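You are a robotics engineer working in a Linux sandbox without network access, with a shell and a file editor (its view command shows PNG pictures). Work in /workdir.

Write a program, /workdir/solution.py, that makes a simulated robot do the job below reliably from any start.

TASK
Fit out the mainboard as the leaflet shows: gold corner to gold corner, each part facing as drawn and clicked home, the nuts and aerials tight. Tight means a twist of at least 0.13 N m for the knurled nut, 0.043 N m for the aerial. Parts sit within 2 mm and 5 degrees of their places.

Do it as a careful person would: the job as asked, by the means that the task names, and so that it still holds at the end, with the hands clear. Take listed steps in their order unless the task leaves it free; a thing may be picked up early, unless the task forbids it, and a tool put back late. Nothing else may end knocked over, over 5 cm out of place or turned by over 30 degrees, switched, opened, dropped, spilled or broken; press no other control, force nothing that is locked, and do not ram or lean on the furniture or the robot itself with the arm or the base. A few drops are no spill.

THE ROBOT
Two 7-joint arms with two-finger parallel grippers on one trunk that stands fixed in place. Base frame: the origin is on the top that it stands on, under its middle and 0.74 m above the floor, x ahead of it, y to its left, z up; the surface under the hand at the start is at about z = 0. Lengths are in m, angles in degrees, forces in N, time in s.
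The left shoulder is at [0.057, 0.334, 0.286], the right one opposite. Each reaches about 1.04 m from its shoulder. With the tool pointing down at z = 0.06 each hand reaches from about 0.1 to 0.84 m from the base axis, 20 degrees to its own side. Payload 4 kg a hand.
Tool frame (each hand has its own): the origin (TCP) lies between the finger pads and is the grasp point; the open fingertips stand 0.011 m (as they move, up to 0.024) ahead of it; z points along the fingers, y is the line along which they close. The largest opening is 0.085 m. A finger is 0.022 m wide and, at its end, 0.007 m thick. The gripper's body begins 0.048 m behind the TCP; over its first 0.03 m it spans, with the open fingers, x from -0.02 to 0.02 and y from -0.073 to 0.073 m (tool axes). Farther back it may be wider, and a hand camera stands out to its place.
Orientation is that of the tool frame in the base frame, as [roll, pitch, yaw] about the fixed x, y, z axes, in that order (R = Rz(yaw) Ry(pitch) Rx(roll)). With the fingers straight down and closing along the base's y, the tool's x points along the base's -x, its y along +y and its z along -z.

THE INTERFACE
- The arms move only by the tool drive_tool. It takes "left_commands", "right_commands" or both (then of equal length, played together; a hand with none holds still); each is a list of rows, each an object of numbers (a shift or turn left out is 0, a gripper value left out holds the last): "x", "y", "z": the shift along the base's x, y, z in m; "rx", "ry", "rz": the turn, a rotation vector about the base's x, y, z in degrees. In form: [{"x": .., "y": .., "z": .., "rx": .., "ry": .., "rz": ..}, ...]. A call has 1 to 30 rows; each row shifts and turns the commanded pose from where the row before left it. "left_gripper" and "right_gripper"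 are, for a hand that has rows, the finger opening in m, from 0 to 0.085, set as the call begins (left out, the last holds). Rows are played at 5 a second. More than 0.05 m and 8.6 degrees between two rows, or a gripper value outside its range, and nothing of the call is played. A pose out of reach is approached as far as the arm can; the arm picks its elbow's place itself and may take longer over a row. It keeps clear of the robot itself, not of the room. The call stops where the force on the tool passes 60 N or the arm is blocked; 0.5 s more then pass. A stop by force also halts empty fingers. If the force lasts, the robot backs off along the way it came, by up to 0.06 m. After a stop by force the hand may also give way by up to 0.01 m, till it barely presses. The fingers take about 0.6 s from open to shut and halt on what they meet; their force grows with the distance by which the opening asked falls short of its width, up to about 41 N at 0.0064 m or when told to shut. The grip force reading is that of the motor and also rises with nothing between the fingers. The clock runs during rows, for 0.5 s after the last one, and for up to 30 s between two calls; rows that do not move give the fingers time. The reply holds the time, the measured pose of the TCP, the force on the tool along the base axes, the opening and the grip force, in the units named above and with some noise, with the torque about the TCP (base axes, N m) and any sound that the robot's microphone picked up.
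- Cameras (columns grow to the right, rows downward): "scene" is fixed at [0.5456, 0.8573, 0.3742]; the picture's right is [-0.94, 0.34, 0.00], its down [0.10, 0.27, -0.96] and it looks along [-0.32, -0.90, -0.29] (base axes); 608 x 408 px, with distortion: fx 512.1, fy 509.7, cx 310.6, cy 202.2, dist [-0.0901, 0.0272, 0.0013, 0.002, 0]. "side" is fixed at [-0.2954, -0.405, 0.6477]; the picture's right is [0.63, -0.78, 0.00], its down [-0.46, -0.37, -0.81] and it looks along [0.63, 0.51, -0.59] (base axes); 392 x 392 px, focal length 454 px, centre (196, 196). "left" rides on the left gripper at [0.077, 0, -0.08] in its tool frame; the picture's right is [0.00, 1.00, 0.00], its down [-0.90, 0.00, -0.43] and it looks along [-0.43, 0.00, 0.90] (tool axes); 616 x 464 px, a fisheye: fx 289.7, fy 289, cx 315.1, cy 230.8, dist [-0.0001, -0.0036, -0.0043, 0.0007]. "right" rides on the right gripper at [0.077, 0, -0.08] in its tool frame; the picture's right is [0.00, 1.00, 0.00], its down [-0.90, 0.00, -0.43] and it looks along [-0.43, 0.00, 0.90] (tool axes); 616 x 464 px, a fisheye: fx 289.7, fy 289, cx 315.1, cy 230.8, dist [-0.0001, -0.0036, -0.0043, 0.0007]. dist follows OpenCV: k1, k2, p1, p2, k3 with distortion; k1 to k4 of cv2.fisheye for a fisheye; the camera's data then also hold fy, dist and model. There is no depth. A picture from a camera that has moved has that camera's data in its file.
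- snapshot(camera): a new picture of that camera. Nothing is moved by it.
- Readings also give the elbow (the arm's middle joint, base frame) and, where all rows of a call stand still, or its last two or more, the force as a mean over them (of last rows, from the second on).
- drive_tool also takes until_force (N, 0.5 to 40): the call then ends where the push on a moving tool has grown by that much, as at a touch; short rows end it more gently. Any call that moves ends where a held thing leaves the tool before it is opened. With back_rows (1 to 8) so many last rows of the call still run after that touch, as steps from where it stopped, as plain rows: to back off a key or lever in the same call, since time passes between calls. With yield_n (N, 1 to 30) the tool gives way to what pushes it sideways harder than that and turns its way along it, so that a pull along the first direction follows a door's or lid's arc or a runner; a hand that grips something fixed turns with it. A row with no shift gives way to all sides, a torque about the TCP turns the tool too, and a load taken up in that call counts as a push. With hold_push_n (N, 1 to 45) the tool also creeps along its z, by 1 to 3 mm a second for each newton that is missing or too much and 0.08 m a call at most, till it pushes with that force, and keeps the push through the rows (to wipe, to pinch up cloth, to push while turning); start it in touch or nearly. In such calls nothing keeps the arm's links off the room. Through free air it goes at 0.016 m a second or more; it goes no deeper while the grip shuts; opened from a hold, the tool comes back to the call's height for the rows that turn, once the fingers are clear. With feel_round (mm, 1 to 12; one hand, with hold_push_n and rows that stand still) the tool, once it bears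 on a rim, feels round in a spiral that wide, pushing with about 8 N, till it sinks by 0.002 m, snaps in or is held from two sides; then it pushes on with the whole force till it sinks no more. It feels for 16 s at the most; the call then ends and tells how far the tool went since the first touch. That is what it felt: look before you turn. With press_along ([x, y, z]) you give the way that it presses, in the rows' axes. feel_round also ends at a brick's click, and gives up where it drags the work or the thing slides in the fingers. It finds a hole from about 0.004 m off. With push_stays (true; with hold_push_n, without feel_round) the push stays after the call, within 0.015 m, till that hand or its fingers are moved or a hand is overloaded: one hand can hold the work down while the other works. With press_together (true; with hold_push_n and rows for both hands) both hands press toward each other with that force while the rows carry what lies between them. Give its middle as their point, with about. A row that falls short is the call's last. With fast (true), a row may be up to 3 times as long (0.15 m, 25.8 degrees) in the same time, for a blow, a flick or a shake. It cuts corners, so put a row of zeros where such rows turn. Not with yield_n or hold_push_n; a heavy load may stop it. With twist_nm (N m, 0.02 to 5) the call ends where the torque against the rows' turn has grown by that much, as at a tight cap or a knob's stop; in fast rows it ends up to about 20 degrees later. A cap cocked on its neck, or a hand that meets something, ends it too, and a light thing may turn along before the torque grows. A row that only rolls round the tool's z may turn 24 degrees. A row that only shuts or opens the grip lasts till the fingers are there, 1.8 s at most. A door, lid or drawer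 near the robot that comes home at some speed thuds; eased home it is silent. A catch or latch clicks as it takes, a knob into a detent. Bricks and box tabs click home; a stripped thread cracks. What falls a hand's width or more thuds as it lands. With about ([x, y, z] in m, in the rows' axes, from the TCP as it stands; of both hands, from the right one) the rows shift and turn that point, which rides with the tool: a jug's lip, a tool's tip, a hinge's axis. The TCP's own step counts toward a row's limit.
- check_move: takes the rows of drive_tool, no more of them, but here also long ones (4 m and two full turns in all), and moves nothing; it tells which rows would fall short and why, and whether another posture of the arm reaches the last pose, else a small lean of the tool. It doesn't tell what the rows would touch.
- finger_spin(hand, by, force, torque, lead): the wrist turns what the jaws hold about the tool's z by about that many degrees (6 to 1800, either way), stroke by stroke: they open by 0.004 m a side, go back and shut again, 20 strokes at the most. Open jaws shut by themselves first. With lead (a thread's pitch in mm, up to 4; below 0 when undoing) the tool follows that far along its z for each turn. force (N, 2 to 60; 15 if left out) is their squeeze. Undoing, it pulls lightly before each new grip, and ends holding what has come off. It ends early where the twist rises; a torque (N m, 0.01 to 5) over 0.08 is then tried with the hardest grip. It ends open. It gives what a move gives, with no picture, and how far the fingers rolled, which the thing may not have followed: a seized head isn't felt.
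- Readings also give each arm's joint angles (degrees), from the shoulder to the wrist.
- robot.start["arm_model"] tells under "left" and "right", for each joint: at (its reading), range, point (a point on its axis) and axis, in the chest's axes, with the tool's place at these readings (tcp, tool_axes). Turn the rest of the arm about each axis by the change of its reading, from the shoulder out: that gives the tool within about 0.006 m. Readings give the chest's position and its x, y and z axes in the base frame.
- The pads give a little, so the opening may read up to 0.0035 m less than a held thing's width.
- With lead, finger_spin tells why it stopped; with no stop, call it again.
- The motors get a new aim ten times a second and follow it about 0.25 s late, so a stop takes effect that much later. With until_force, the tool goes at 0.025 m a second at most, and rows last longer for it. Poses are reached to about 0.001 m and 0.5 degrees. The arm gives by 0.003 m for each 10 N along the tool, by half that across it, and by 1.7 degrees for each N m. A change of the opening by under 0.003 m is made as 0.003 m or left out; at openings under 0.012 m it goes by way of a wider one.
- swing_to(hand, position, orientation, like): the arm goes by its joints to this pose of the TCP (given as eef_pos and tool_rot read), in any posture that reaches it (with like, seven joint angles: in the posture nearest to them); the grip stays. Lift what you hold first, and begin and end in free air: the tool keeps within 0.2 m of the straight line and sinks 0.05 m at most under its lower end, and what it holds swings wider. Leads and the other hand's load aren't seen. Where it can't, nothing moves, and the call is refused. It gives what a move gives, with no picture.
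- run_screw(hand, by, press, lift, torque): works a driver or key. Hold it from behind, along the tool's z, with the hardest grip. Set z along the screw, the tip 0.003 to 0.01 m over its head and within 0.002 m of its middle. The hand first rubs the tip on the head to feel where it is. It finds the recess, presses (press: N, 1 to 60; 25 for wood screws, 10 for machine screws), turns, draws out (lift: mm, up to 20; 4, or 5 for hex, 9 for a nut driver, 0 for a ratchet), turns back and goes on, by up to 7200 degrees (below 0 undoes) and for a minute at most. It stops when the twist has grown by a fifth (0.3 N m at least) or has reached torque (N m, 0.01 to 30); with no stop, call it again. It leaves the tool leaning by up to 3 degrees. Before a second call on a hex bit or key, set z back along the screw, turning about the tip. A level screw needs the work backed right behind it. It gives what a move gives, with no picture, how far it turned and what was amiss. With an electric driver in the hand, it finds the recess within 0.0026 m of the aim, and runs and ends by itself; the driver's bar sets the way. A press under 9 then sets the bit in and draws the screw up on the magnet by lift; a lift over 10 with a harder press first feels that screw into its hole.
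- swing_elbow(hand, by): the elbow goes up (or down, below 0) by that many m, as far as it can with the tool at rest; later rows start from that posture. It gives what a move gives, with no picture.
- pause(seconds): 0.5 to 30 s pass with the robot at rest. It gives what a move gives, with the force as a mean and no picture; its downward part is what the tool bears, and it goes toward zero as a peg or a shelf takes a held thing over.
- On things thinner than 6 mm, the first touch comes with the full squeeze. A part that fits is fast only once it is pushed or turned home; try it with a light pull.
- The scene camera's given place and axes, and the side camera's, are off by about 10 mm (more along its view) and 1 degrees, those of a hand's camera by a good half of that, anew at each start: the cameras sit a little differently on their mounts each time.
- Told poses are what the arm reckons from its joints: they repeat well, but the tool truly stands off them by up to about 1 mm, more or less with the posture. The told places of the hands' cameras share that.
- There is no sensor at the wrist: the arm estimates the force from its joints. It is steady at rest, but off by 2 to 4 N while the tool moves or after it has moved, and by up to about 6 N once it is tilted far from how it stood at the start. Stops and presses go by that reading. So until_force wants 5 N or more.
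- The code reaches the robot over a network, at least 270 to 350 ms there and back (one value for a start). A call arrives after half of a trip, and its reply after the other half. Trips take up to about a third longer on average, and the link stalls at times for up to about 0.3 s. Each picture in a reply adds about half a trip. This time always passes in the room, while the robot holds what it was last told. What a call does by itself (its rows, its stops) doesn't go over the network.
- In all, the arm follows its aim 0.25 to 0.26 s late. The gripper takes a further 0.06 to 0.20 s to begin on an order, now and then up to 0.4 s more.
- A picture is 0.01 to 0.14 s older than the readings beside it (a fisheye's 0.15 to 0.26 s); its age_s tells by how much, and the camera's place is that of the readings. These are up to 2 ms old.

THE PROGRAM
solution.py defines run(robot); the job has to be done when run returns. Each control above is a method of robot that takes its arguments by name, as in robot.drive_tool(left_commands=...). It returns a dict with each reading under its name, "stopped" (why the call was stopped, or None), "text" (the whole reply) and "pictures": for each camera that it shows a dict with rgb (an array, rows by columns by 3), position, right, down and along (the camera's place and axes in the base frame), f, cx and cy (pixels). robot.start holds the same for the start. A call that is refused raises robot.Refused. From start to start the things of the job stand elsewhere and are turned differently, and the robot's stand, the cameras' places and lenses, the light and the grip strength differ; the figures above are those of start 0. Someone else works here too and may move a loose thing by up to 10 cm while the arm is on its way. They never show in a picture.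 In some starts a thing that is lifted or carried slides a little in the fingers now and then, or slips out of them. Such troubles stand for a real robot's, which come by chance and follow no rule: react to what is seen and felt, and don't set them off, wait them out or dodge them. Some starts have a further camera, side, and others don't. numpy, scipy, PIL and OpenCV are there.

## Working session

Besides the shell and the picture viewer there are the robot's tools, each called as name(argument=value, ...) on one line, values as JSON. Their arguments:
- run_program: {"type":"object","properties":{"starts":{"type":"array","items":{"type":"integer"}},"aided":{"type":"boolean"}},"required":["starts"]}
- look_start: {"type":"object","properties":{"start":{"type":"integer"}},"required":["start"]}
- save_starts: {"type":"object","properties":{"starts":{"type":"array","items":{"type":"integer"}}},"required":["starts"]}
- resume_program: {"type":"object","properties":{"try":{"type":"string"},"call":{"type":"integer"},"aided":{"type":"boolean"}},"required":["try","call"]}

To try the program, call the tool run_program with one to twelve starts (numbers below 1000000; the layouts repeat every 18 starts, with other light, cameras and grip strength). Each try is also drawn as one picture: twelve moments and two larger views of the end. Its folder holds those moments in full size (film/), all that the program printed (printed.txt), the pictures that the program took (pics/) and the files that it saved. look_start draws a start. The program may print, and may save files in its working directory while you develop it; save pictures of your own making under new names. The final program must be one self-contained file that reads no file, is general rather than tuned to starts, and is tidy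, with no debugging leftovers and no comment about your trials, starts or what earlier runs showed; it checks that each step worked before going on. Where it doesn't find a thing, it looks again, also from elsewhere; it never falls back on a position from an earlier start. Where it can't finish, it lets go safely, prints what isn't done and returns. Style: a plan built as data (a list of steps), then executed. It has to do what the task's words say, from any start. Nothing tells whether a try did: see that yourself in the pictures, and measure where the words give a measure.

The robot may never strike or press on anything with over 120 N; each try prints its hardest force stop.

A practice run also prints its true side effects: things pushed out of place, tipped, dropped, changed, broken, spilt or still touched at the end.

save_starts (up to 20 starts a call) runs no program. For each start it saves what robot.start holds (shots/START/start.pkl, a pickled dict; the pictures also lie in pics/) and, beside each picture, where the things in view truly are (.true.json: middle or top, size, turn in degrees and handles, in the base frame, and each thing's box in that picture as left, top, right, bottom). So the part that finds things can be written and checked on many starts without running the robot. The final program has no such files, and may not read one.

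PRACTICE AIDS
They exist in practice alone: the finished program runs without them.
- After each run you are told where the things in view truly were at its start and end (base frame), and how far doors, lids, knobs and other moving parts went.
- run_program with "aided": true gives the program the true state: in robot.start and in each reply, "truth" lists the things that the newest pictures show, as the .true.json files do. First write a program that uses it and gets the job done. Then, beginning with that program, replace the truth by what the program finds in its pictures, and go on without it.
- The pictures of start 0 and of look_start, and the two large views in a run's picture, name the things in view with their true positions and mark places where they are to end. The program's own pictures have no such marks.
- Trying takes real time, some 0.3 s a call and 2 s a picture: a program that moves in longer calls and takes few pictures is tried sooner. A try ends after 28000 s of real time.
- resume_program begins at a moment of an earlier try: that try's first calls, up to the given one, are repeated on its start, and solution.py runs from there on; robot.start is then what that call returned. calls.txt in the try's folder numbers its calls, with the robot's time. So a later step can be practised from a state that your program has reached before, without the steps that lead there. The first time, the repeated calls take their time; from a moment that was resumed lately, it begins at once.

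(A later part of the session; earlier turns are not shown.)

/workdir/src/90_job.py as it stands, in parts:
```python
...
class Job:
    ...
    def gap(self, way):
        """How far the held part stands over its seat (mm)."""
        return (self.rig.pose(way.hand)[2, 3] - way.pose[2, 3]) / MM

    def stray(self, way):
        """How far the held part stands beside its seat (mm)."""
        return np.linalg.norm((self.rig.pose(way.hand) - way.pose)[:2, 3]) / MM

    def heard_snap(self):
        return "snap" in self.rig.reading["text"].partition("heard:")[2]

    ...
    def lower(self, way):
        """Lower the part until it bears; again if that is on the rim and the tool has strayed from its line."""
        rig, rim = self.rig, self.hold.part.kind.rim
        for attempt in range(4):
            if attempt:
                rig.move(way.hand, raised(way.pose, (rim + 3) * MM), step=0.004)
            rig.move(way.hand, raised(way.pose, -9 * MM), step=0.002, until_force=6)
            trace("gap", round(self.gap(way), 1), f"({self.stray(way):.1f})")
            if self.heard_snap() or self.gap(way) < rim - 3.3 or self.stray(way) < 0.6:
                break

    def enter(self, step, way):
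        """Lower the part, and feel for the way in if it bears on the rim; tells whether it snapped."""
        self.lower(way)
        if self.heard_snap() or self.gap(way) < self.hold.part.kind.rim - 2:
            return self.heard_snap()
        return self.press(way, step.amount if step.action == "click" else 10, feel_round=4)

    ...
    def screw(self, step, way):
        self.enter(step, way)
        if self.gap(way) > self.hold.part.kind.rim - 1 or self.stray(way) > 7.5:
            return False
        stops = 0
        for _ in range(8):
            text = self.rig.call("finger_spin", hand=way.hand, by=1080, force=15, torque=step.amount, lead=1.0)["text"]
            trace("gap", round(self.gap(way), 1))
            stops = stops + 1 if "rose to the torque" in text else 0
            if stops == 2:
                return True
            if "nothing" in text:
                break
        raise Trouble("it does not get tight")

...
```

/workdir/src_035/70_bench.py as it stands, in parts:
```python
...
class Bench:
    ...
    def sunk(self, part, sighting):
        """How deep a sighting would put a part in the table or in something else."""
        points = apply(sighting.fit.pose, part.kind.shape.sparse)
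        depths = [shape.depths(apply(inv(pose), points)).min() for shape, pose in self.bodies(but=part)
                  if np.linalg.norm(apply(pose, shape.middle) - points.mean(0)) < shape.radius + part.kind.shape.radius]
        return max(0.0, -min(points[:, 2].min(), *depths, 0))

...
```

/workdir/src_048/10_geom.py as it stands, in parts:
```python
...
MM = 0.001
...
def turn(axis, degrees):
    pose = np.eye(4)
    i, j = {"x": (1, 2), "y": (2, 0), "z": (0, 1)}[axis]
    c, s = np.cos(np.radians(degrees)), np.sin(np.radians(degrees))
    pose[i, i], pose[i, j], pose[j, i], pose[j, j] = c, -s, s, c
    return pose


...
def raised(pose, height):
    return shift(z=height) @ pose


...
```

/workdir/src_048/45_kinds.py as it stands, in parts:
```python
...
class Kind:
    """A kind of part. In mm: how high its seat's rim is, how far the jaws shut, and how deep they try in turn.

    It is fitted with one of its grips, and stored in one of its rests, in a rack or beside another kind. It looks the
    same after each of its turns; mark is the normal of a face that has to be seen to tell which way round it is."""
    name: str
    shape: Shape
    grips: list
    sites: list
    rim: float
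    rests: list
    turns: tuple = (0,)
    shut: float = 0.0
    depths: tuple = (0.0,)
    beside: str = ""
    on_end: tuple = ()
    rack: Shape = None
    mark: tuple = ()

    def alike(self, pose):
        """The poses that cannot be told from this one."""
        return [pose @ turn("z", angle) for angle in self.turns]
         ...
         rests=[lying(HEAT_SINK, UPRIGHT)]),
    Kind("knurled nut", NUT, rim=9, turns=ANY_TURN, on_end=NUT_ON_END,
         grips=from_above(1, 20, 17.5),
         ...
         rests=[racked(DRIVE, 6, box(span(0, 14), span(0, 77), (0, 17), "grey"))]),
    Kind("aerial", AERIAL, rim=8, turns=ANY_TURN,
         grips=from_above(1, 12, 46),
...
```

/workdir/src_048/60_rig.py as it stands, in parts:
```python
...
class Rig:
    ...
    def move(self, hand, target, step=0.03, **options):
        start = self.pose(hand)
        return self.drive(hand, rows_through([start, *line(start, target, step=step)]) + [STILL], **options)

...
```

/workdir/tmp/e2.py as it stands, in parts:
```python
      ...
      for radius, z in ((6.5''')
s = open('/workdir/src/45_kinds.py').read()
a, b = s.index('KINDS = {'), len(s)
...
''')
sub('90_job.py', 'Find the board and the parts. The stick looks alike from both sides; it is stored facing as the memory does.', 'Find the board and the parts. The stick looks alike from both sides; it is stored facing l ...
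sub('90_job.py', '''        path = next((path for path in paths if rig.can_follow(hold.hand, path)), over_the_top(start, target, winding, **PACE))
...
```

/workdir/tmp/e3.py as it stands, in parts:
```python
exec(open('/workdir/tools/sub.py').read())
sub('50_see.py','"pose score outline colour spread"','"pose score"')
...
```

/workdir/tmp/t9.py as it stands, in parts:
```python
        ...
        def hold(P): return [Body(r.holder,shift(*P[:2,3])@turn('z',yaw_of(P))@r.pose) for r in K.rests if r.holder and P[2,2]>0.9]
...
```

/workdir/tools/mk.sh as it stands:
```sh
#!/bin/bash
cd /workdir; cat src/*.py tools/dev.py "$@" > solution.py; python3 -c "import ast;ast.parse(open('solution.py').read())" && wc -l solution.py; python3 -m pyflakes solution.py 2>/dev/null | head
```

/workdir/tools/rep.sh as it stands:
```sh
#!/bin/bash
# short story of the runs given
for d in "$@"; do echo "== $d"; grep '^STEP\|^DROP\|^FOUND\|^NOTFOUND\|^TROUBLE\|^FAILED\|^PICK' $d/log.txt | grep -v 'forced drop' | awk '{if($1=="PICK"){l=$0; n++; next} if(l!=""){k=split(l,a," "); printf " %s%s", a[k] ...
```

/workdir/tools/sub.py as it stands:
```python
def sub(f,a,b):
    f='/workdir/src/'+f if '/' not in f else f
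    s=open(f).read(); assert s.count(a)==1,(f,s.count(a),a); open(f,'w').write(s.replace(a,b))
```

```bash
cd /workdir && cat > tmp/e1.py <<'EOF'
exec(open('/workdir/tools/sub.py').read())
sub('45_kinds.py', '''    """A kind of part. In mm: how high its seat's rim is, how far the jaws shut, and how deep they try in turn.

    It is fitted with one of its grips, and stored in one of its rests, in a rack or beside another kind. It looks the
    same after each of its turns; mark is the normal of a face that has to be seen to tell which way round it is."""''',
'''    """A kind of part. In mm: how high its seat's rim is, how far below that it has to sink to be in the seat's mouth,
    how far the jaws shut, and how deep they try in turn.

    It is fitted with one of its grips, and stored in one of its rests, in a rack or beside another kind. It looks the
    same after each of its turns; mark is the normal of a face that has to be seen to tell which way round it is."""''')
sub('45_kinds.py', '''    turns: tuple = (0,)
    shut: float = 0.0''', '''    turns: tuple = (0,)
    sink: float = 2.0
    shut: float = 0.0''')
sub('45_kinds.py', 'NUT, rim=9, turns', 'NUT, rim=11, sink=4, turns')
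sub('45_kinds.py', 'AERIAL, rim=8, turns', 'AERIAL, rim=8.4, sink=4, turns')
sub('90_job.py', '''    def heard_snap(self):''', '''    def sunk(self, way):
        """Whether the held part has gone down past its seat's rim."""
        return self.gap(way) < self.hold.part.kind.rim - self.hold.part.kind.sink

    def heard_snap(self):''')
sub('90_job.py', "if self.heard_snap() or self.gap(way) < self.hold.part.kind.rim - 2:", "if self.heard_snap() or self.sunk(way):")
sub('90_job.py', "if self.gap(way) > self.hold.part.kind.rim - 1 or self.stray(way) > 7.5:", "if not self.sunk(way) or self.stray(way) > 7.5:")
sub('90_job.py', "if self.heard_snap() or self.gap(way) < rim - 3.3 or self.stray(way) < 0.6:", "if self.heard_snap() or self.gap(way) < rim - max(3.3, kind.sink) or self.stray(way) < 0.6:")
sub('90_job.py', '''        rig, rim = self.rig, self.hold.part.kind.rim
        for attempt in range(4):
            if attempt:
                rig.move(way.hand, raised(way.pose, (rim + 3) * MM), step=0.004)''', '''        rig, kind = self.rig, self.hold.part.kind
        for attempt in range(4):
            if attempt:
                rig.move(way.hand, raised(way.pose, (kind.rim + 3) * MM), step=0.004)''')
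sub('90_job.py', "self.gap(way) < rim - max(3.3, kind.sink)", "self.gap(way) < kind.rim - max(3.3, kind.sink)")
EOF
python3 tmp/e1.py && grep -n "\.rim" src/*.py; grep -n "finger_spin" runs/049_start227/log.txt | cut -c1-700 | sed -n 9,12p; grep -n "finger_spin" runs/049_start227/calls.txt | head -20
```

```text
src/70_bench.py:328:        in_place = distance < np.clip(part.kind.rim / 2, 2.5, 3.5) and apart(body.pose, fit.pose)[1] < 5
src/90_job.py:253:        return any(np.linalg.norm(offset[:2]) < 2 * MM and offset[2] < (kind.rim - 1) * MM
src/90_job.py:259:        hand, rim = hold.hand, hold.part.kind.rim * MM
src/90_job.py:285:        return self.gap(way) < self.hold.part.kind.rim - self.hold.part.kind.sink
src/90_job.py:300:                rig.move(way.hand, raised(way.pose, (kind.rim + 3) * MM), step=0.004)
src/90_job.py:303:            if self.heard_snap() or self.gap(way) < kind.rim - max(3.3, kind.sink) or self.stray(way) < 0.6:
src/90_job.py:314:        if self.hold.part.kind.rim < 4:
417:417 953.8 s finger_spin
418:418 1023.9 s finger_spin
419:419 1063.3 s finger_spin
420:420 1074.4 s finger_spin
586:586 1480.5 s finger_spin
587:587 1550.9 s finger_spin
588:588 1600.1 s finger_spin
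589:589 1611.5 s finger_spin
889:889 2161.4 s finger_spin
961:961 2369.4 s finger_spin
962:962 2391.7 s finger_spin
963:963 2403.1 s finger_spin
994:994 2511.0 s finger_spin
995:995 2533.1 s finger_spin
996:996 2544.3 s finger_spin
```

```bash
cd /workdir && bash tools/mk.sh && python3 -c "import solution"
```

```text
2317 solution.py
```

run_program(starts=[227,229,230,231,232,233])

```text
start 227: the program ran to its end; ended at 2829 s after 1128 calls; force stops 0; side effects: none; picture: runs/050_start227/film.png
truly, at the start (base frame, m): mainboard test stand middle [0.236, 0.08, 0.021], turned -169.0 degrees; processor middle [0.468, -0.031, 0.021], turned -90.0 degrees; heat sink middle [0.327, -0.13, 0.019], turned 18.0 degrees; memory module middle [0.293, 0.224, 0.023], turned -90.0 degrees; memory module middle [0.293, 0.266, 0.023], turned -90.0 degrees; graphics card middle [0.462, 0.073, 0.04], turned -90.0 degrees; power module middle [0.289, 0.355, 0.005], turned -52.0 degrees; solid-state drive middle [0.273, 0.31, 0.056], turned -90.0 degrees; boot stick middle [0.359, 0.308, 0.027], turned -90.0 degrees; small fan middle [0.438, -0.176, 0.008], turned 60.0 degrees; knurled nut middle [0.244, -0.127, 0.01], turned 90.0 degrees; aerial middle [0.443, 0.27, 0.041], turned -90.0 degrees; knurled nut middle [0.227, -0.228, 0.01], turned 153.0 degrees; aerial middle [0.418, 0.314, 0.041], turned -90.0 degrees; mainboard leaflet middle [0.615, -0.054, 0.133], turned -90.0 degrees; display module middle [0.426, 0.48, 0.007], turned -90.0 degrees
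truly, at the end (base frame, m): mainboard test stand middle [0.236, 0.08, 0.021], turned -169.0 degrees; processor middle [0.3, 0.076, 0.025], turned -169.0 degrees; heat sink middle [0.3, 0.077, 0.047], turned 11.0 degrees; memory module middle [0.238, 0.068, 0.037], turned -169.0 degrees; memory module middle [0.214, 0.063, 0.037], turned -169.0 degrees; graphics card middle [0.273, 0.167, 0.054], turned -169.0 degrees; power module middle [0.181, 0.033, 0.039], turned -169.0 degrees; solid-state drive middle [0.136, 0.019, 0.06], turned -169.0 degrees; boot stick middle [0.118, 0.112, 0.043], turned -169.0 degrees; small fan middle [0.3, 0.077, 0.067], turned 11.0 degrees; knurled nut middle [0.289, 0.133, 0.047], turned -167.0 degrees; aerial middle [0.346, 0.114, 0.069], turned 81.0 degrees; knurled nut middle [0.311, 0.019, 0.047], turned -44.0 degrees; aerial middle [0.36, 0.041, 0.069], turned -139.0 degrees; transformer middle [0.363, 0.587, 0.019], turned -90.0 degrees; air filter middle [0.298, 0.54, 0.01], turned -90.0 degrees
processor: stopped in row 6 (left hand): the held thing left the tool
heat sink: stopped in row 6 (right hand): the held thing left the tool
knurled nut: it is no longer where it was
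power module: stopped in row 6 (left hand): the held thing left the tool
All parts are fitted.

start 229: the program ran to its end; ended at 2567 s after 1061 calls; force stops 0; side effects: none; picture: runs/050_start229/film.png
truly, at the start (base frame, m): mainboard test stand middle [0.324, 0.04, 0.021], turned -87.0 degrees; processor middle [0.469, -0.034, 0.021], turned -91.0 degrees; heat sink middle [0.134, -0.133, 0.019], turned -12.0 degrees; memory module middle [0.293, 0.224, 0.023], turned -90.0 degrees; memory module middle [0.293, 0.266, 0.023], turned -90.0 degrees; graphics card middle [0.462, 0.073, 0.04], turned -90.0 degrees; power module middle [0.152, 0.147, 0.005], turned -130.0 degrees; solid-state drive middle [0.273, 0.31, 0.056], turned -90.0 degrees; boot stick middle [0.359, 0.308, 0.027], turned -90.0 degrees; small fan middle [0.133, 0.033, 0.008], turned -121.0 degrees; knurled nut middle [0.293, -0.254, 0.01], turned -8.0 degrees; aerial middle [0.443, 0.27, 0.041], turned -90.0 degrees; knurled nut middle [0.488, -0.221, 0.01], turned -81.0 degrees; aerial middle [0.418, 0.314, 0.041], turned -90.0 degrees; display module middle [0.426, 0.48, 0.007], turned -90.0 degrees; small pump middle [0.363, 0.485, 0.018], turned -90.0 degrees
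truly, at the end (base frame, m): mainboard test stand middle [0.323, 0.04, 0.021], turned -87.0 degrees; processor middle [0.336, 0.102, 0.025], turned -87.0 degrees; heat sink middle [0.337, 0.103, 0.047], turned -86.0 degrees; memory module middle [0.335, 0.041, 0.037], turned -87.0 degrees; memory module middle [0.336, 0.016, 0.037], turned -87.0 degrees; graphics card middle [0.242, 0.089, 0.054], turned -87.0 degrees; power module middle [0.361, -0.021, 0.039], turned -87.0 degrees; solid-state drive middle [0.369, -0.068, 0.06], turned -87.0 degrees; boot stick middle [0.274, -0.073, 0.043], turned -87.0 degrees; small fan middle [0.337, 0.103, 0.067], turned -87.0 degrees; knurled nut middle [0.394, 0.106, 0.047], turned -124.0 degrees; aerial middle [0.379, 0.157, 0.069], turned 64.0 degrees; knurled nut middle [0.278, 0.1, 0.047], turned 27.0 degrees; aerial middle [0.305, 0.153, 0.069], turned -148.0 degrees; transformer middle [0.363, 0.587, 0.019], turned -90.0 degrees; air filter middle [0.298, 0.54, 0.01], turned -90.0 degrees
knurled nut: stopped in row 22 (left hand): the held thing left the tool
knurled nut: it is no longer where it was
memory module: stopped in row 6 (left hand): the held thing left the tool
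All parts are fitted.

start 230: the program ran to its end; ended at 2284 s after 871 calls; force stops 0; side effects: none; picture: runs/050_start230/film.png
truly, at the start (base frame, m): mainboard test stand middle [0.319, -0.058, 0.021], turned -89.0 degrees; processor middle [0.468, -0.131, 0.021], turned -90.0 degrees; heat sink middle [0.288, -0.258, 0.019], turned -94.0 degrees; memory module middle [0.293, 0.124, 0.023], turned -90.0 degrees; memory module middle [0.293, 0.166, 0.023], turned -90.0 degrees; graphics card middle [0.462, -0.027, 0.04], turned -90.0 degrees; power module middle [0.535, 0.251, 0.005], turned -21.0 degrees; solid-state drive middle [0.273, 0.21, 0.056], turned -90.0 degrees; boot stick middle [0.359, 0.208, 0.027], turned -90.0 degrees; small fan middle [0.402, -0.358, 0.008], turned -61.0 degrees; knurled nut middle [0.157, -0.265, 0.01], turned -172.0 degrees; aerial middle [0.443, 0.17, 0.041], turned -90.0 degrees; knurled nut middle [0.181, -0.207, 0.01], turned 9.0 degrees; aerial middle [0.418, 0.214, 0.041], turned -90.0 degrees; mainboard leaflet middle [0.617, -0.078, 0.133], turned -88.0 degrees; torn diaphragm middle [0.328, -0.408, 0.007], turned -90.0 degrees
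truly, at the end (base frame, m): mainboard test stand middle [0.318, -0.058, 0.021], turned -88.0 degrees; processor middle [0.332, 0.005, 0.025], turned -88.0 degrees; heat sink middle [0.333, 0.004, 0.047], turned -88.0 degrees; memory module middle [0.33, -0.057, 0.037], turned -88.0 degrees; memory module middle [0.331, -0.082, 0.037], turned -88.0 degrees; graphics card middle [0.238, -0.007, 0.054], turned -88.0 degrees; power module middle [0.355, -0.12, 0.039], turned -88.0 degrees; solid-state drive middle [0.361, -0.167, 0.06], turned -88.0 degrees; boot stick middle [0.266, -0.169, 0.043], turned -90.0 degrees; small fan middle [0.333, 0.004, 0.067], turned 2.0 degrees; knurled nut middle [0.391, 0.006, 0.047], turned 38.0 degrees; aerial middle [0.377, 0.058, 0.069], turned 97.0 degrees; knurled nut middle [0.275, 0.003, 0.047], turned -143.0 degrees; aerial middle [0.303, 0.056, 0.069], turned 33.0 degrees; transformer middle [0.363, 0.487, 0.019], turned -90.0 degrees; relay middle [0.298, 0.497, 0.01], turned -90.0 degrees
knurled nut: it is no longer where it was
All parts are fitted.

start 231: the program ran to its end; ended at 2197 s after 878 calls; force stops 0; side effects: none; picture: runs/050_start231/film.png
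truly, at the start (base frame, m): mainboard test stand middle [0.249, 0.038, 0.021], turned 5.0 degrees; processor middle [0.468, -0.031, 0.021], turned -90.0 degrees; heat sink middle [0.111, -0.166, 0.019], turned -55.0 degrees; memory module middle [0.293, 0.224, 0.023], turned -90.0 degrees; memory module middle [0.293, 0.266, 0.023], turned -90.0 degrees; graphics card middle [0.462, 0.073, 0.04], turned -90.0 degrees; power module middle [0.566, 0.32, 0.005], turned -96.0 degrees; solid-state drive middle [0.273, 0.31, 0.056], turned -90.0 degrees; boot stick middle [0.359, 0.308, 0.027], turned -90.0 degrees; small fan middle [0.453, -0.204, 0.008], turned 136.0 degrees; knurled nut middle [0.364, -0.106, 0.01], turned 58.0 degrees; aerial middle [0.443, 0.27, 0.041], turned -90.0 degrees; knurled nut middle [0.244, -0.113, 0.01], turned -159.0 degrees; aerial middle [0.418, 0.314, 0.041], turned -90.0 degrees; mainboard leaflet middle [0.615, 0.025, 0.133], turned -93.0 degrees; torn diaphragm middle [0.328, -0.308, 0.007], turned -90.0 degrees
truly, at the end (base frame, m): mainboard test stand middle [0.249, 0.038, 0.021], turned 5.0 degrees; processor middle [0.186, 0.048, 0.025], turned 6.0 degrees; heat sink middle [0.185, 0.049, 0.047], turned -175.0 degrees; memory module middle [0.248, 0.05, 0.037], turned 5.0 degrees; memory module middle [0.273, 0.052, 0.037], turned 5.0 degrees; graphics card middle [0.203, -0.045, 0.054], turned 5.0 degrees; power module middle [0.309, 0.079, 0.039], turned 6.0 degrees; solid-state drive middle [0.355, 0.088, 0.06], turned 5.0 degrees; boot stick middle [0.363, -0.007, 0.043], turned 5.0 degrees; small fan middle [0.185, 0.049, 0.067], turned -175.0 degrees; knurled nut middle [0.191, -0.009, 0.047], turned 70.0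 degrees; aerial middle [0.136, 0.016, 0.069], turned -141.0 degrees; knurled nut middle [0.181, 0.106, 0.047], turned -105.0 degrees; aerial middle [0.13, 0.09, 0.069], turned -148.0 degrees; transformer middle [0.363, 0.587, 0.019], turned -90.0 degrees; air filter middle [0.298, 0.54, 0.01], turned -90.0 degrees
All parts are fitted.

start 232: the program ran to its end; ended at 2825 s after 1147 calls; force stops 0; side effects: none; picture: runs/050_start232/film.png
truly, at the start (base frame, m): mainboard test stand middle [0.318, 0.039, 0.021], turned -91.0 degrees; processor middle [0.468, -0.031, 0.021], turned -90.0 degrees; heat sink middle [0.202, -0.166, 0.019], turned -113.0 degrees; memory module middle [0.293, 0.224, 0.023], turned -90.0 degrees; memory module middle [0.293, 0.266, 0.023], turned -90.0 degrees; graphics card middle [0.462, 0.073, 0.04], turned -90.0 degrees; power module middle [0.567, 0.365, 0.005], turned -176.0 degrees; solid-state drive middle [0.273, 0.31, 0.056], turned -90.0 degrees; boot stick middle [0.359, 0.308, 0.027], turned -90.0 degrees; small fan middle [0.389, -0.197, 0.008], turned 161.0 degrees; knurled nut middle [0.159, -0.083, 0.01], turned -170.0 degrees; aerial middle [0.443, 0.27, 0.041], turned -90.0 degrees; knurled nut middle [0.151, -0.254, 0.01], turned 180.0 degrees; aerial middle [0.418, 0.314, 0.041], turned -90.0 degrees; display module middle [0.426, 0.48, 0.007], turned -90.0 degrees; mainboard leaflet middle [0.607, -0.009, 0.133], turned -90.0 degrees
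truly, at the end (base frame, m): mainboard test stand middle [0.312, 0.039, 0.021], turned -91.0 degrees; processor middle [0.33, 0.101, 0.025], turned -91.0 degrees; heat sink middle [0.329, 0.101, 0.047], turned -92.0 degrees; memory module middle [0.324, 0.039, 0.037], turned -91.0 degrees; memory module middle [0.323, 0.014, 0.037], turned -91.0 degrees; graphics card middle [0.235, 0.094, 0.054], turned -91.0 degrees; power module middle [0.346, -0.024, 0.039], turned -91.0 degrees; solid-state drive middle [0.349, -0.071, 0.06], turned -91.0 degrees; boot stick middle [0.255, -0.069, 0.043], turned -91.0 degrees; small fan middle [0.329, 0.101, 0.067], turned 89.0 degrees; knurled nut middle [0.272, 0.102, 0.047], turned -48.0 degrees; aerial middle [0.377, 0.152, 0.069], turned 116.0 degrees; knurled nut middle [0.387, 0.1, 0.047], turned -82.0 degrees; aerial middle [0.303, 0.154, 0.069], turned 8.0 degrees; transformer middle [0.363, 0.587, 0.019], turned -90.0 degrees; air filter middle [0.298, 0.54, 0.01], turned -90.0 degrees
knurled nut: the fingers did not get it
knurled nut: it is no longer where it was
fan: stopped in row 5 (right hand): the held thing left the tool
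power module: the right hand is 7 mm and 1 degrees from where it should be
All parts are fitted.

start 233: the program ran to its end; ended at 7017 s after 2846 calls; force stops 0; side effects: none; picture: runs/050_start233/film.png
truly, at the start (base frame, m): mainboard test stand middle [0.26, 0.095, 0.021], turned -89.0 degrees; processor middle [0.418, 0.019, 0.021], turned -90.0 degrees; heat sink middle [0.21, -0.151, 0.019], turned -79.0 degrees; memory module middle [0.243, 0.274, 0.023], turned -90.0 degrees; memory module middle [0.243, 0.316, 0.023], turned -90.0 degrees; graphics card middle [0.412, 0.123, 0.04], turned -90.0 degrees; power module middle [0.4, 0.449, 0.005], turned -109.0 degrees; solid-state drive middle [0.223, 0.36, 0.056], turned -90.0 degrees; boot stick middle [0.309, 0.358, 0.027], turned -90.0 degrees; small fan middle [0.41, -0.104, 0.008], turned 83.0 degrees; knurled nut middle [0.32, -0.137, 0.01], turned 130.0 degrees; aerial middle [0.393, 0.32, 0.041], turned -90.0 degrees; knurled nut middle [0.13, 0.082, 0.01], turned 39.0 degrees; aerial middle [0.368, 0.364, 0.041], turned -90.0 degrees; control board middle [0.436, 0.61, 0.008], turned -90.0 degrees; display module middle [0.376, 0.53, 0.007], turned -90.0 degrees
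truly, at the end (base frame, m): mainboard test stand middle [0.255, 0.095, 0.021], turned -89.0 degrees; processor middle [0.27, 0.157, 0.025], turned -89.0 degrees; heat sink middle [0.27, 0.157, 0.047], turned -89.0 degrees; memory module middle [0.267, 0.095, 0.037], turned -89.0 degrees; memory module middle [0.268, 0.07, 0.037], turned -89.0 degrees; graphics card middle [0.176, 0.146, 0.054], turned -89.0 degrees; power module middle [0.292, 0.032, 0.039], turned -89.0 degrees; solid-state drive middle [0.298, -0.014, 0.06], turned -89.0 degrees; boot stick middle [0.203, -0.017, 0.043], turned -88.0 degrees; small fan middle [0.27, 0.157, 0.067], turned -179.0 degrees; knurled nut middle [0.212, 0.156, 0.047], turned 152.0 degrees; aerial middle [0.241, 0.208, 0.069], turned -29.0 degrees; knurled nut middle [0.328, 0.158, 0.047], turned 1.0 degrees; aerial middle [0.315, 0.21, 0.069], turned -116.0 degrees; small pump middle [0.313, 0.535, 0.018], turned -90.0 degrees; transformer middle [0.313, 0.637, 0.019], turned -90.0 degrees
graphics card: stopped in row 8 (left hand): the held thing left the tool
graphics card: the fingers did not get it
graphics card: the fingers did not get it
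graphics card: the fingers did not get it
graphics card: the fingers did not get it
All parts are fitted.
```

```bash
cd /workdir && ls runs/050_start233 | head -20; ls tools; tools/rep.sh runs/050_start233 | grep -v ': fit$\|: pass$\|^$' | cut -c1-900
```

```text
calls.txt
film
film.png
log.txt
lost091.pkl
lost098.pkl
lost105.pkl
lost112.pkl
lost119.pkl
lost126.pkl
lost133.pkl
lost140.pkl
lost149.pkl
lost156.pkl
lost163.pkl
lost170.pkl
lost177.pkl
lost186.pkl
lost193.pkl
lost200.pkl
b8.py
base.py
calib.py
cam.py
dev.py
dims.py
drop.py
ev.py
evp.py
exp.py
exp2.py
final.sh
flip.py
lib.py
lint.py
lost.py
meas.py
mk.sh
mkexp.sh
mkres.py
mont.py
pics.py
pk.py
rep.sh
res.py
scr.py
sh.py
side.py
sub.py
truth.py
vis.py
== runs/050_start233
graphics card: fit !stopped in row 8 (left hand): the  <[365.2 114.8 21.2]> push <[365.3 184.1 21.3]> drag <[363.9 184.7 21 ]> drag <[363.3 183.1 20.9]> drag <[362.3 185.6 21.4]> drag <[361.1 185.6 21 ]> drag <[360.7 185.3 20.9]> push <[361.8 169.5 21.1]> push <[364.3 179.2 20.7]> push <[364.3 153.9 20.5]> drag <[364.1 153.6 20.6]> push <[364.6 184.6 21.1]> drag <[362.1 186.1 22.6]> pass !the fingers did not get it <[362.3 186.2 22.7]> push <[364.1 129 20.8]> push <[363.8 129.1 20.7]> push <[363.9 129.1 20.5]> drag <[363.8 129.1 21 ]> push <[364.1 129.2 20.3]> drag <[364 129 20.8]> drag <[363.9 129.1 20.8]> push <[363.8 129 20.9]> drag <[370.8 129.1 14.1]> drag <[370.7 129.5 14.4]> push <[370.8 179 11.9]> pass !the fingers did not get it <[370.7 179 11.9]> pass !the fingers did not get it <[370.8 179.1 11.7]> drag <[367.2 187 14.7]> drag <[370.2 186.5 11.4]> drag <[370.3 187 11.8]> drag 
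aerial: fit*2
```

```bash
cd /workdir && cat tools/rep.sh; tools/rep.sh runs/050_start233 | grep graphics | cut -c900-2400; grep -n "^STEP\|^PICK\|^TROUBLE" runs/050_start233/log.txt | sed -n '/graphics/,/drive/p' | cut -c1-170 | head -70
```

```text
#!/bin/bash
# short story of the runs given
for d in "$@"; do echo "== $d"; grep '^STEP\|^DROP\|^FOUND\|^NOTFOUND\|^TROUBLE\|^FAILED\|^PICK' $d/log.txt | grep -v 'forced drop' | awk '{if($1=="PICK"){l=$0; n++; next} if(l!=""){k=split(l,a," "); printf " %s%s", a[k], (n>1?"*"n:""); l=""; n=0} if($1=="STEP"){split($0,b,"\047"); printf "\n%s:", b[2]} else if($1=="DROP") printf " DROP"; else if($1=="FOUND"){sub(/.* at /,""); gsub(/ +/," "); printf " <%s>", $0} else if($1=="TROUBLE"){printf " !%s", substr($0,9,34)} else printf " %s", $1} END{if(l!=""){k=split(l,a," "); printf " %s", a[k]}; print ""}' | sed 's/\. / /g; s/\.\]/]/g; s/\[ /[/g; s/ yaw [-0-9]*//g'; done
 <[370.3 187 11.8]> pass !the fingers did not get it <[370.3 187 11.5]> drag <[368.3 187.2 12 ]> drag <[368.2 187.1 12.3]> drag <[368.2 187.2 12.5]> drag <[370.3 185.6 11.3]> pass
638:STEP Step(kind='graphics card', seat=(-53.4, -79.45, 20), action='click', amount=30)
639:PICK graphics card 2.0 0.7 left 30 [0.41 0.12 0.07] [ 0.    0.24 -0.97] fit
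656:TROUBLE stopped in row 8 (left hand): the held thing left the tool
701:PICK graphics card 29.0 0.0 left 0 [0.37 0.03 0.05] [-0.  0. -1.] push
745:PICK graphics card 7.0 0.0 left 0 [0.37 0.18 0.06] [-0. -0. -1.] drag
789:PICK graphics card 25.0 0.0 left 0 [0.36 0.18 0.06] [ 0.  0. -1.] drag
833:PICK graphics card 14.3 0.1 left 0 [0.36 0.18 0.06] [ 0.  0. -1.] drag
877:PICK graphics card 7.9 0.4 left 0 [0.36 0.19 0.06] [ 0. -0. -1.] drag
921:PICK graphics card 14.5 0.7 left 0 [0.36 0.19 0.06] [ 0. -0. -1.] drag
965:PICK graphics card 29.6 0.6 left 0 [0.35 0.27 0.05] [-0. -0. -1.] push
1009:PICK graphics card 29.0 0.0 left 0 [0.37 0.09 0.05] [ 0. -0. -1.] push
1060:PICK graphics card 29.4 0.4 left 0 [0.36 0.26 0.05] [-0.  0. -1.] push
1104:PICK graphics card 29.0 0.0 left 0 [0.36 0.15 0.06] [-0.  0. -1.] drag
1148:PICK graphics card 29.0 0.0 left 0 [0.37 0.07 0.05] [ 0. -0. -1.] push
1192:PICK graphics card 14.8 0.7 left 0 [0.36 0.18 0.06] [-0. -0. -1.] drag
1236:PICK graphics card 27.0 19.1 left 61 [0.38 0.14 0.04] [-0.63 -0.04 -0.77] pass
1250:TROUBLE the fingers did not get it
1291:PICK graphics card 26.6 0.6 left 0 [0.35 0.27 0.05] [-0. -0. -1.] push
1335:PICK graphics card 29.2 0.2 left 0 [0.36 0.21 0.05] [ 0.  0. -1.] push
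1379:PICK graphics card 29.6 0.6 left 0 [0.36 0.21 0.05] [ 0.  0. -1.] push
1423:PICK graphics card 17.7 0.0 left 0 [0.36 0.13 0.06] [-0. -0. -1.] drag
1467:PICK graphics card 29.9 0.9 left 0 [0.36 0.21 0.05] [ 0. -0. -1.] push
1511:PICK graphics card 29.9 0.9 left 0 [0.36 0.13 0.06] [ 0.  0. -1.] drag
1555:PICK graphics card 17.7 0.0 left 0 [0.36 0.13 0.06] [ 0. -0. -1.] drag
1599:PICK graphics card 30.0 1.0 left 0 [0.36 0.21 0.05] [-0. -0. -1.] push
1652:PICK graphics card 29.6 0.6 left 0 [0.36 0.13 0.06] [-0.  0. -1.] drag
1696:PICK graphics card 15.8 0.3 left 0 [0.37 0.13 0.05] [ 0. -0. -1.] drag
1740:PICK graphics card 16.5 1.5 left 0 [0.37 0.04 0.04] [ 0.  0. -1.] push
1784:PICK graphics card 13.8 5.9 left 71 [0.37 0.13 0.03] [-0.17  0.   -0.99] pass
1798:TROUBLE the fingers did not get it
1839:PICK graphics card 16.1 7.1 left 71 [0.37 0.13 0.03] [-0.17  0.   -0.99] pass
1853:TROUBLE the fingers did not get it
1894:PICK graphics card 15.7 1.1 left 0 [0.37 0.18 0.04] [-0.  0. -1.] drag
1938:PICK graphics card 14.2 0.1 left 0 [0.37 0.19 0.05] [-0.  0. -1.] drag
1982:PICK graphics card 13.7 0.0 left 0 [0.37 0.19 0.04] [ 0. -0. -1.] drag
2026:PICK graphics card 13.6 0.0 left 0 [0.37 0.19 0.04] [ 0.  0. -1.] drag
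2070:PICK graphics card 15.5 7.8 left 80 [0.37 0.23 0.03] [-0.15 -0.5  -0.85] pass
2082:TROUBLE the fingers did not get it
2123:PICK graphics card 15.9 1.1 left 0 [0.37 0.19 0.04] [-0.  0. -1.] drag
2167:PICK graphics card 15.5 1.0 left 0 [0.37 0.19 0.04] [ 0. -0. -1.] drag
2211:PICK graphics card 14.8 0.7 left 0 [0.37 0.19 0.04] [-0.  0. -1.] drag
2255:PICK graphics card 15.7 0.9 left 0 [0.37 0.19 0.04] [ 0. -0. -1.] drag
2299:PICK graphics card 17.7 9.9 left 80 [0.37 0.23 0.03] [-0.14 -0.5  -0.85] pass
2359:STEP Step(kind='drive', seat=(110, 40, 10), action='click', amount=30)
```

View /workdir/runs/050_start233/film.png

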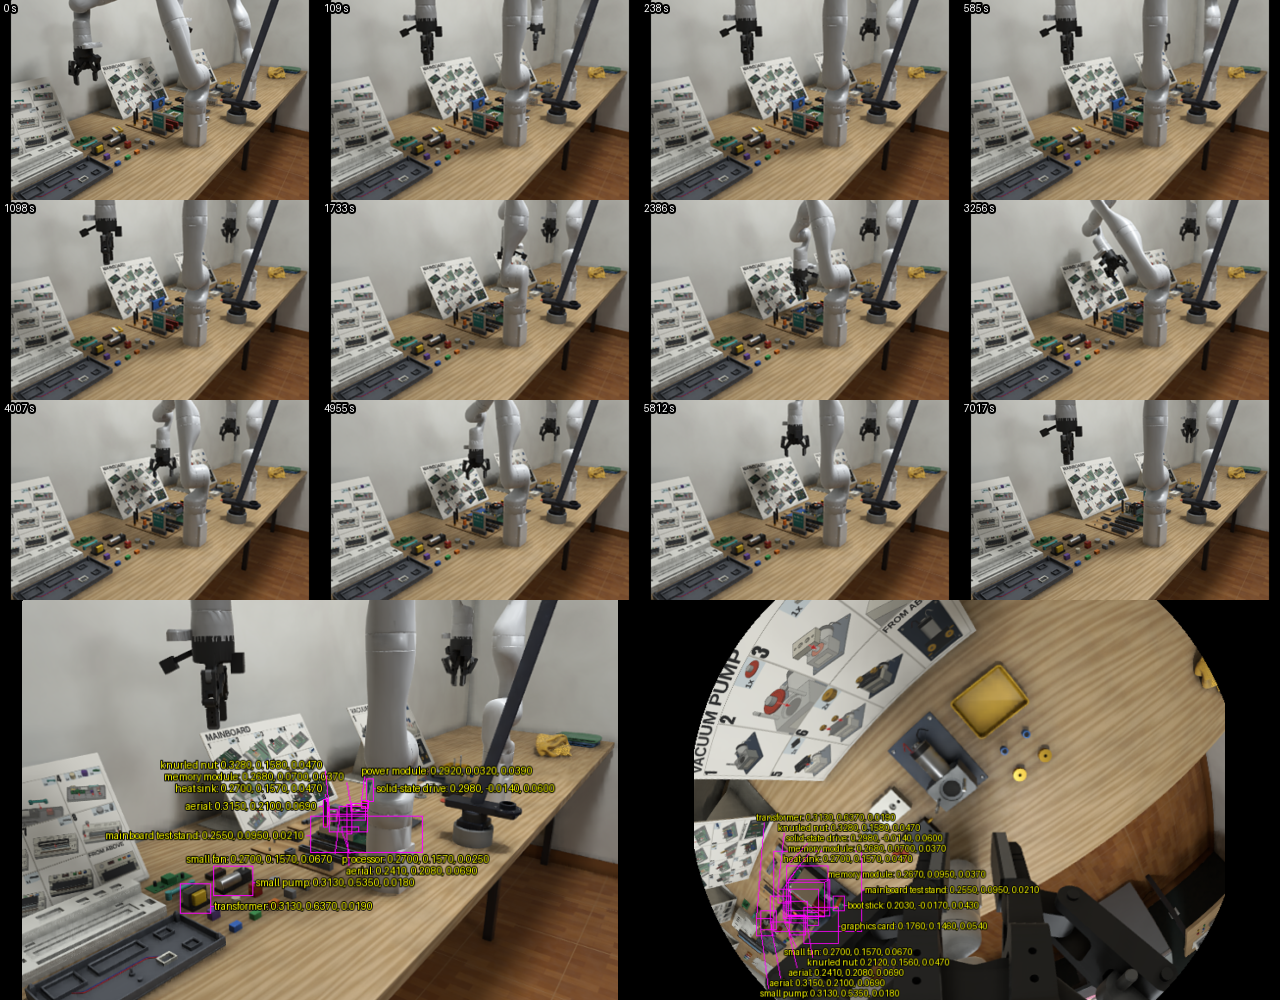

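```bash
cd /workdir && cat src/80_plan.py
```

```text
# ---------------------------------------------------------------- choosing hands and grips

Pick = namedtuple("Pick", "cost part way aim then")
Meeting = namedtuple("Meeting", "cost pose taker")
PACE = {"step": 0.015, "angle": 7.0}
HANDOVER_COST, SLIDE_COST, MOVE_COST, AWKWARD = 5.0, 5.0, 6.0, 12.0
TO_TAKE, TO_LET_GO = (16 * MM, 10 * MM, 6 * MM), (10 * MM, 6 * MM)


class Way(namedtuple("Way", "cost hand place grip opening")):
    """A hand with a grip on a part at a place, and how wide it can open there."""

    @property
    def pose(self):
        return self.place @ self.grip.pose


def by_cost(options):
    return sorted((option for option in options if option.cost < np.inf), key=lambda option: option.cost)


def top_grips(part):
    """The grips with which a part can be fitted; each with the part's pose."""
    return itertools.product(part.kind.alike(part.pose), part.kind.grips)


def site_grips(part):
    """Grips from above on a part as it lies, as deep as what it lies on may allow; each with the part's pose."""
    floor = apply(part.pose, part.kind.shape.corners)[:, 2].min()
    for site, place in itertools.product(part.kind.sites, part.kind.alike(part.pose)[:(len(part.kind.turns) + 1) // 2]):
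        closing, down = np.eye(3)[site.axis], -place[2, :3]
        slant = abs(closing @ down)
        if slant > 0.87 or (site.axis == 2 and not np.allclose(place, part.pose)):
            continue
        height = (apply(place, site.point * MM)[2] - floor) / MM - 2.2 - (site.width / 2 + 7) * slant
        steepest = unit(down - closing * (closing @ down))
        for lean, sign in itertools.product(np.radians([0, -15, 15, -30, 30, -45, 45, -60, 60]), (1, -1)):
            approach = np.cos(lean) * steepest + np.sin(lean) * np.cross(closing, steepest)
            deepest = min(9.0, (height - 11 * abs(np.cross(closing, approach) @ down)) / (approach @ down))
            depths = (deepest, deepest > -3.5), (1.5, deepest > 4), (3.0, deepest < 1 and floor > 0.012)
            for depth, possible in depths:
                if possible and approach[2] >= -0.6:
                    cost = 3 * abs(lean) + 2 * slant + min(0.0, depth) ** 2 / 2 + float(depth != deepest)
                    yield place, grip_at(site.point + depth * approach, sign * closing, approach, site.width, cost)


def lengthwise(part):
    """The longest of a part's axes that lie about level, with its length."""
    shape, pose = part.body
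    axis = (shape.size * (1 - 2 * np.abs(pose[2, :3]))).argmax()
    return shape.size[axis] * unit(pose[:3, axis] * [1, 1, 0])


def pokes(part, spot, spins, cost):
    """The part's pose with grips that stand the shut fingers on a spot, turned from its length by each of the spins."""
    for spin in spins:
        grip = grip_at(spot / MM, turn("z", spin)[:3, :3] @ unit(lengthwise(part)), (0, 0, -1), 0)
        yield part.pose, Grip(inv(part.pose) @ grip.pose, 0.0, cost)


def presses(part):
    """Shut fingers on top of a part, at a few places along it."""
    points = apply(part.pose, part.kind.shape.cloud)
    for offset in (0, -0.25, 0.25):
        spot = middle_of(part.body) + offset * lengthwise(part)
        spot[2] = points[np.linalg.norm((points - spot)[:, :2], axis=1) < 10 * MM, 2].max(initial=0)
        yield from pokes(part, spot, range(0, 360, 45), 6 * abs(offset))


def shoves(part, heading):
    """Shut fingers just behind a part that is to go along a heading."""
    points = apply(part.pose, part.kind.shape.cloud)
    rear = points[points @ heading < (points @ heading).min() + 6 * MM]
    middle, across = rear.mean(0), np.cross(heading, [0, 0, 1])
    for aside, rise in itertools.product((0, -6, 6), (-2, 1)):
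        spot = middle + (aside * across - 18 * heading + [0, 0, rise]) * MM
        yield from pokes(part, np.maximum(spot, [-1, -1, 2.5 * MM]), range(0, 360, 90), abs(aside) / 10 + (rise > 0))


def shared_holds(kind, grip, fitting):
    """The ways in which one hand's grip and a fitting grip of the other go on a part at once, best first."""
    holds = []
    for (taking, seating), spin in itertools.product(fitting.items(), kind.turns):
        giving = turn("z", spin) @ grip.pose
        if giving[:3, 2] @ taking.pose[:3, 2] < 0.4:
            gap = min(clearance(gripper(taking.pose, min(taking.width + spare, 0.085)),
                                gripper(giving, grip.width + spare)) for spare in (0, TO_LET_GO[0]))
            lenses = np.linalg.norm(((giving - taking.pose) @ NOMINAL_MOUNT)[:3, 3])
            if gap > MM:
                holds.append(Meeting(seating.cost + tightness(gap) - 2 * lenses, giving, taking))
    return by_cost(holds)


def meeting_turns(giver, taker, side):
    """Turns of a part that point two tool axes (in its frame) each away from its own arm, and neither upward."""
    across = -side * unit(giver - taker)
    other = unit(np.cross(across, np.eye(3)[np.abs(across).argmin()]))
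    frame = pose_of(np.zeros(3), np.array([np.cross(across, other), across, other]))
    turns = np.array([turn("z", yaw) @ turn("y", roll) @ frame for yaw in (0, -25, 25) for roll in range(0, 360, 20)])
    return turns[np.maximum(turns[:, 2, :3] @ giver, turns[:, 2, :3] @ taker) < 0.1]


def low_path(relief, cloud, start, end, winding, bend, delay):
    """Poses at a gentle pace from start to end with the cloud just clear of the relief.

    The path bows sideways by bend, and turns only after delay; both are fractions of the way."""
    way, step = (end - start)[:3, 3], PACE["step"] / np.hypot(1, 3 * bend)
    via = shift(*delay * way) @ start
    poses = np.array([start, *line(start, via, step=step), *line(via, end, winding, step, PACE["angle"])])
    order, done = np.arange(len(poses)), (poses - start)[:, :3, 3] @ way / (way @ way + 1e-9)
    poses[:, :3, 3] += np.outer(np.sin(np.pi * done), bend * np.cross(way, [0, 0, 1]))
    slopes = PACE["step"] * np.maximum(np.abs(order - order[:, None]) - 1, 0)
    poses[:, 2, 3] = (skimming(relief, poses, cloud)[:, 2, 3] - slopes).max(1)
    return [*line(start, poses[0], **PACE), *poses[1:], *line(poses[-1], end, **PACE)]


class Planner:
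    """Rates the ways to take, pass and fit a part by the arms' ease and the room that the grippers have."""

    def __init__(self, bench):
        self.bench, self.chains = bench, bench.rig.chains
        self.failed = []

    def shun(self, way):
        """Make a way less welcome from now on, and others that put the fingers in the same places."""
        self.failed.append(way.pose)

    def failures_at(self, pose):
        near = [other for other in self.failed if np.linalg.norm((pose - other)[:3] @ [0, 0, 0.02, 1]) < 8 * MM]
        alike = [other for other in near if abs(pose[:3, 1] @ other[:3, 1]) > 0.9]
        return sum(1.5 if apart(pose, other)[1] < 10 else 0.7 for other in alike)

    def ways(self, hand, options, bodies, spares):
        """The options (a part's pose and a grip) that a hand can carry out from above, best first."""
        options = [(place, grip) for place, grip in options if (place @ grip.pose)[2, 2] < -0.45]
        if not options:
            return []
        ways, strains = [], self.chains[hand].postures([place @ grip.pose for place, grip in options])[1]
        for (place, grip), strain in zip(options, strains):
            strain += self.failures_at(place @ grip.pose)
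            for opening in {min(grip.width + spare, 0.085) for spare in spares if strain < np.inf}:
                crowding = self.bench.crowding(gripper(place @ grip.pose, opening), bodies)
                cost = grip.cost + strain + crowding + 50 * (spares[0] + grip.width - opening)
                ways.append(Way(cost, hand, place, grip, opening))
        best = {}
        for way in by_cost(ways):
            best.setdefault((way.grip, way.place.tobytes()), way)
        return list(best.values())

    def seatings(self, hand, part, seat, grips):
        places = part.kind.alike(self.bench.board @ seat)
        return self.ways(hand, itertools.product(places, grips), self.bench.around(part), TO_LET_GO)

    def fitting_grips(self, hand, part, seat):
        """The grips with which a hand can fit a part, each with its best seating."""
        return {way.grip: way for way in reversed(self.seatings(hand, part, seat, part.kind.grips))}

    def open_spots(self, radius, near):
        """A few places apart from each other with bare table around them, where both hands get at a thing."""
        spots, room = self.bench.free_spots(radius)
        if not len(spots):
            raise Trouble("there is no room on the table")
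        overhead = [shift(*spot, 0.04) @ turn("z", 180) @ DOWN for spot in spots]
        costs = sum(np.minimum(chain.postures(overhead)[1], 6) for chain in self.chains.values())
        costs += 3 * np.linalg.norm(spots - near[:2], axis=1) - 40 * np.minimum(room, 0.09)
        chosen = []
        for spot in spots[np.argsort(costs)]:
            if len(chosen) < 3 and all(np.linalg.norm(spot - other) > 0.08 for other in chosen):
                chosen.append(spot)
        return chosen

    def set_downs(self, hand, part, grip, near):
        """The ways to put a held part in an empty holder of its kind or else on the bare table."""
        shape, bodies = part.kind.shape, self.bench.around(part)
        places = [place for other in self.bench.parts if other.kind is part.kind and other.holder and other.pose is None
                  for place in part.kind.alike(other.holder.pose)]
        ways = self.ways(hand, [(place, grip) for place in places], bodies, TO_LET_GO)
        if ways:
            return ways
        rest = min((pose for rest in part.kind.tumbled(0, (0, 0)) for pose in part.kind.alike(rest.pose)),
                   key=lambda pose: (pose @ grip.pose)[2, 2] + 10 * apply(pose, shape.middle)[2])
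        rest = shift(*-apply(rest, shape.middle)[:2]) @ rest
        spots = self.open_spots(shape.radius + 0.02, near)
        places = [shift(*spot) @ turn("z", yaw) @ rest for spot in spots for yaw in range(0, 360, 45)]
        return self.ways(hand, [(place, grip) for place in places], bodies, TO_LET_GO)

    def meetings(self, hand, part, grip, fitting, spots):
        """Where this hand can hold a part, low over a spot, for the other to take it with a fitting grip."""
        meetings, relief = [], self.bench.relief(part)
        for cost, giving, taking in shared_holds(part.kind, grip, fitting)[:4]:
            turns = meeting_turns(giving[:3, 2], taking.pose[:3, 2], self.chains[hand].side)
            if not len(turns):
                continue
            opening = min(taking.width + 12 * MM, 0.085)
            tools = [(arm, tool @ shift(z=-back))
                     for arm, tool in ((hand, giving), (OTHER[hand], taking.pose)) for back in (0, 0.12)]
            hands = [apply(tool, gripper(tool, opening).shape.sparse) for _, tool in tools]
            places = np.concatenate([shift(*spot) @ turns for spot in spots])
            places = skimming(relief, places, np.concatenate([part.kind.shape.sparse, *hands]))
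            strains = sum(self.chains[arm].postures(places @ tool)[1]
                          + 3 * np.clip((places @ tool)[:, 2, 2] + 0.4, 0, None) for arm, tool in tools) / 2
            for place, strain in zip(places[strains < np.inf], strains[strains < np.inf]):
                total = cost + strain + 15 * place[2, 3] + 3 * self.failures_at(place @ taking.pose)
                meetings.append(Meeting(total, place @ giving, Way(cost, OTHER[hand], place, taking, opening)))
        return by_cost(meetings)

    def low_paths(self, part, grip, start, end, winding):
        """Paths on which a hand carries a part with little room to fall, the lowest first."""
        hand = gripper(start, grip.width)
        relief = self.bench.relief(part, hand)
        cloud = np.r_[hand.shape.sparse, apply(inv(grip.pose), part.kind.shape.sparse)]
        paths = [low_path(relief, cloud, start, end, winding, bend, delay)
                 for bend in (0, 0.15, -0.15, 0.3, -0.3, 0.5, -0.5) for delay in (0, 0.3)]
        return sorted(paths, key=lambda path: sum(pose[2, 3] ** 2 for pose in path))

    def sweep(self, part, ground, heading):
        """The steps by which a part can be slid along a heading past the things around it, and the room gained."""
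        steps = np.outer(np.arange(0, 0.125, 0.005), heading)
        swept = apply(part.pose, part.kind.shape.sparse) + steps[:, None]
        tops = np.maximum(ground.under(swept, ground.lowest), self.bench.heights[cell_of(swept)])
        depth = (tops - swept[..., 2]).max(1)
        room = np.minimum(ground.under(swept, ground.room), 0.025)
        gains = room.mean(1) + room.min(1) - room[0].mean() - room[0].min() - 0.1 * np.linalg.norm(steps, axis=1)
        free = np.maximum.accumulate(depth) <= np.clip(depth[0], 0, 3 * MM) + 3 * MM
        return steps[free], gains[free]

    def cost_at(self, part, place, seat):
        """What taking a part will cost once it lies at another place."""
        pose, part.pose = part.pose, place
        try:
            return min((pick.cost for pick in self.grasps(part, seat)), default=2 * AWKWARD)
        finally:
            part.pose = pose

    def stroke(self, part, starts, place):
        """The first of the ways to start whose hand can go along with the part to a place, and where it ends."""
        between, bodies = line(part.pose, place, step=0.02), self.bench.around(part)
        for start in starts[:6]:
            ways = self.ways(start.hand, [(pose, start.grip) for pose in between], bodies, (0,))
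            if len(ways) == len(between):
                return start._replace(cost=max(start.cost, ways[-1].cost)), start._replace(place=place)
        return None

    def starts(self, part, options):
        options, bodies = list(options), self.bench.around(part)
        return by_cost(way for hand in HANDS for way in self.ways(hand, options, bodies, (0,)))

    def drags(self, part, seat, ground):
        """A way to draw a part under the fingertips to where it has most room, or else anywhere."""
        sweeps = [self.sweep(part, ground, turn("z", heading)[:3, 0]) for heading in range(0, 360, 10)]
        freer = [(gains.max(), *steps[gains.argmax()]) for steps, gains in sweeps if gains.max(initial=0) > MM]
        steps = [option[1:] for option in sorted(freer, reverse=True)[:8]]
        steps += [0.03 * turn("z", heading)[:3, 0] for heading in CHANCE.uniform(0, 360, 6)]
        starts = self.starts(part, presses(part))
        for start, end in filter(None, (self.stroke(part, starts, shift(*step) @ part.pose) for step in steps)):
            flat = part.kind.levelled(end.place, 60)
            later = self.cost_at(part, raised(flat, -apply(flat, part.kind.shape.corners)[:, 2].min()), seat)
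            return [Pick(start.cost + SLIDE_COST + later, part, start, "drag", end)]
        return []

    def pushes(self, part, seat, ground):
        """The ways to push a part along its length, out of a channel that it lies in."""
        for heading in np.outer((1, -1), unit(lengthwise(part))):
            steps, _ = self.sweep(part, ground, heading)
            starts = self.starts(part, shoves(part, heading))
            for step in steps[::-1][:-4][::7]:
                for start, end in filter(None, [self.stroke(part, starts, shift(*step) @ part.pose)]):
                    yield Pick(start.cost + SLIDE_COST + self.cost_at(part, end.place, seat), part, start, "push", end)

    def takes(self, options):
        options, bodies = list(options), self.bench.bodies()
        return by_cost(way for hand in HANDS for way in self.ways(hand, options, bodies, TO_TAKE))

    def moves(self, part, seat):
        """The ways to carry a part to an open place, to take it from there."""
        for way in self.takes([*top_grips(part), *site_grips(part)])[:5]:
            for down in self.set_downs(way.hand, part, way.grip, part.pose[:3, 3])[:1]:
                cost = way.cost + down.cost + MOVE_COST + self.cost_at(part, down.place, seat)
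                yield Pick(cost, part, way, "move", down)

    def grasps(self, part, seat):
        """The ways to pick a part up, to fit it with that grip or else to pass it to the other hand."""
        fitting = {hand: self.fitting_grips(hand, part, seat) for hand in HANDS}
        picks = by_cost(Pick(way.cost + fitting[way.hand][way.grip].cost, part, way, "fit", fitting[way.hand][way.grip])
                        for way in self.takes(top_grips(part)) if way.grip in fitting[way.hand])
        if picks and picks[0].cost < 2 * HANDOVER_COST:
            return picks
        spots = self.open_spots(0.03, part.pose[:3, 3])[:2]
        passes = (Pick(way.cost + meeting.cost + HANDOVER_COST, part, way, "pass", None)
                  for way in self.takes(site_grips(part))[:60]
                  for meeting in self.meetings(way.hand, part, way.grip, fitting[OTHER[way.hand]], spots)[:1])
        return by_cost([*picks, *itertools.islice(passes, 8)])

    def picks(self, part, seat):
        """The ways to go about taking a part, best first; one that lies awkwardly may be moved or slid clear first."""
        picks = self.grasps(part, seat)
        if not picks or picks[0].cost > AWKWARD:
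            picks = by_cost([*picks, *self.moves(part, seat)])
        if part.racked or (picks and picks[0].way.cost < SLIDE_COST):
            return picks
        ground = Ground(self.bench.around(part) + self.bench.racks)
        return by_cost([*picks, *self.drags(part, seat, ground), *self.pushes(part, seat, ground)])
```

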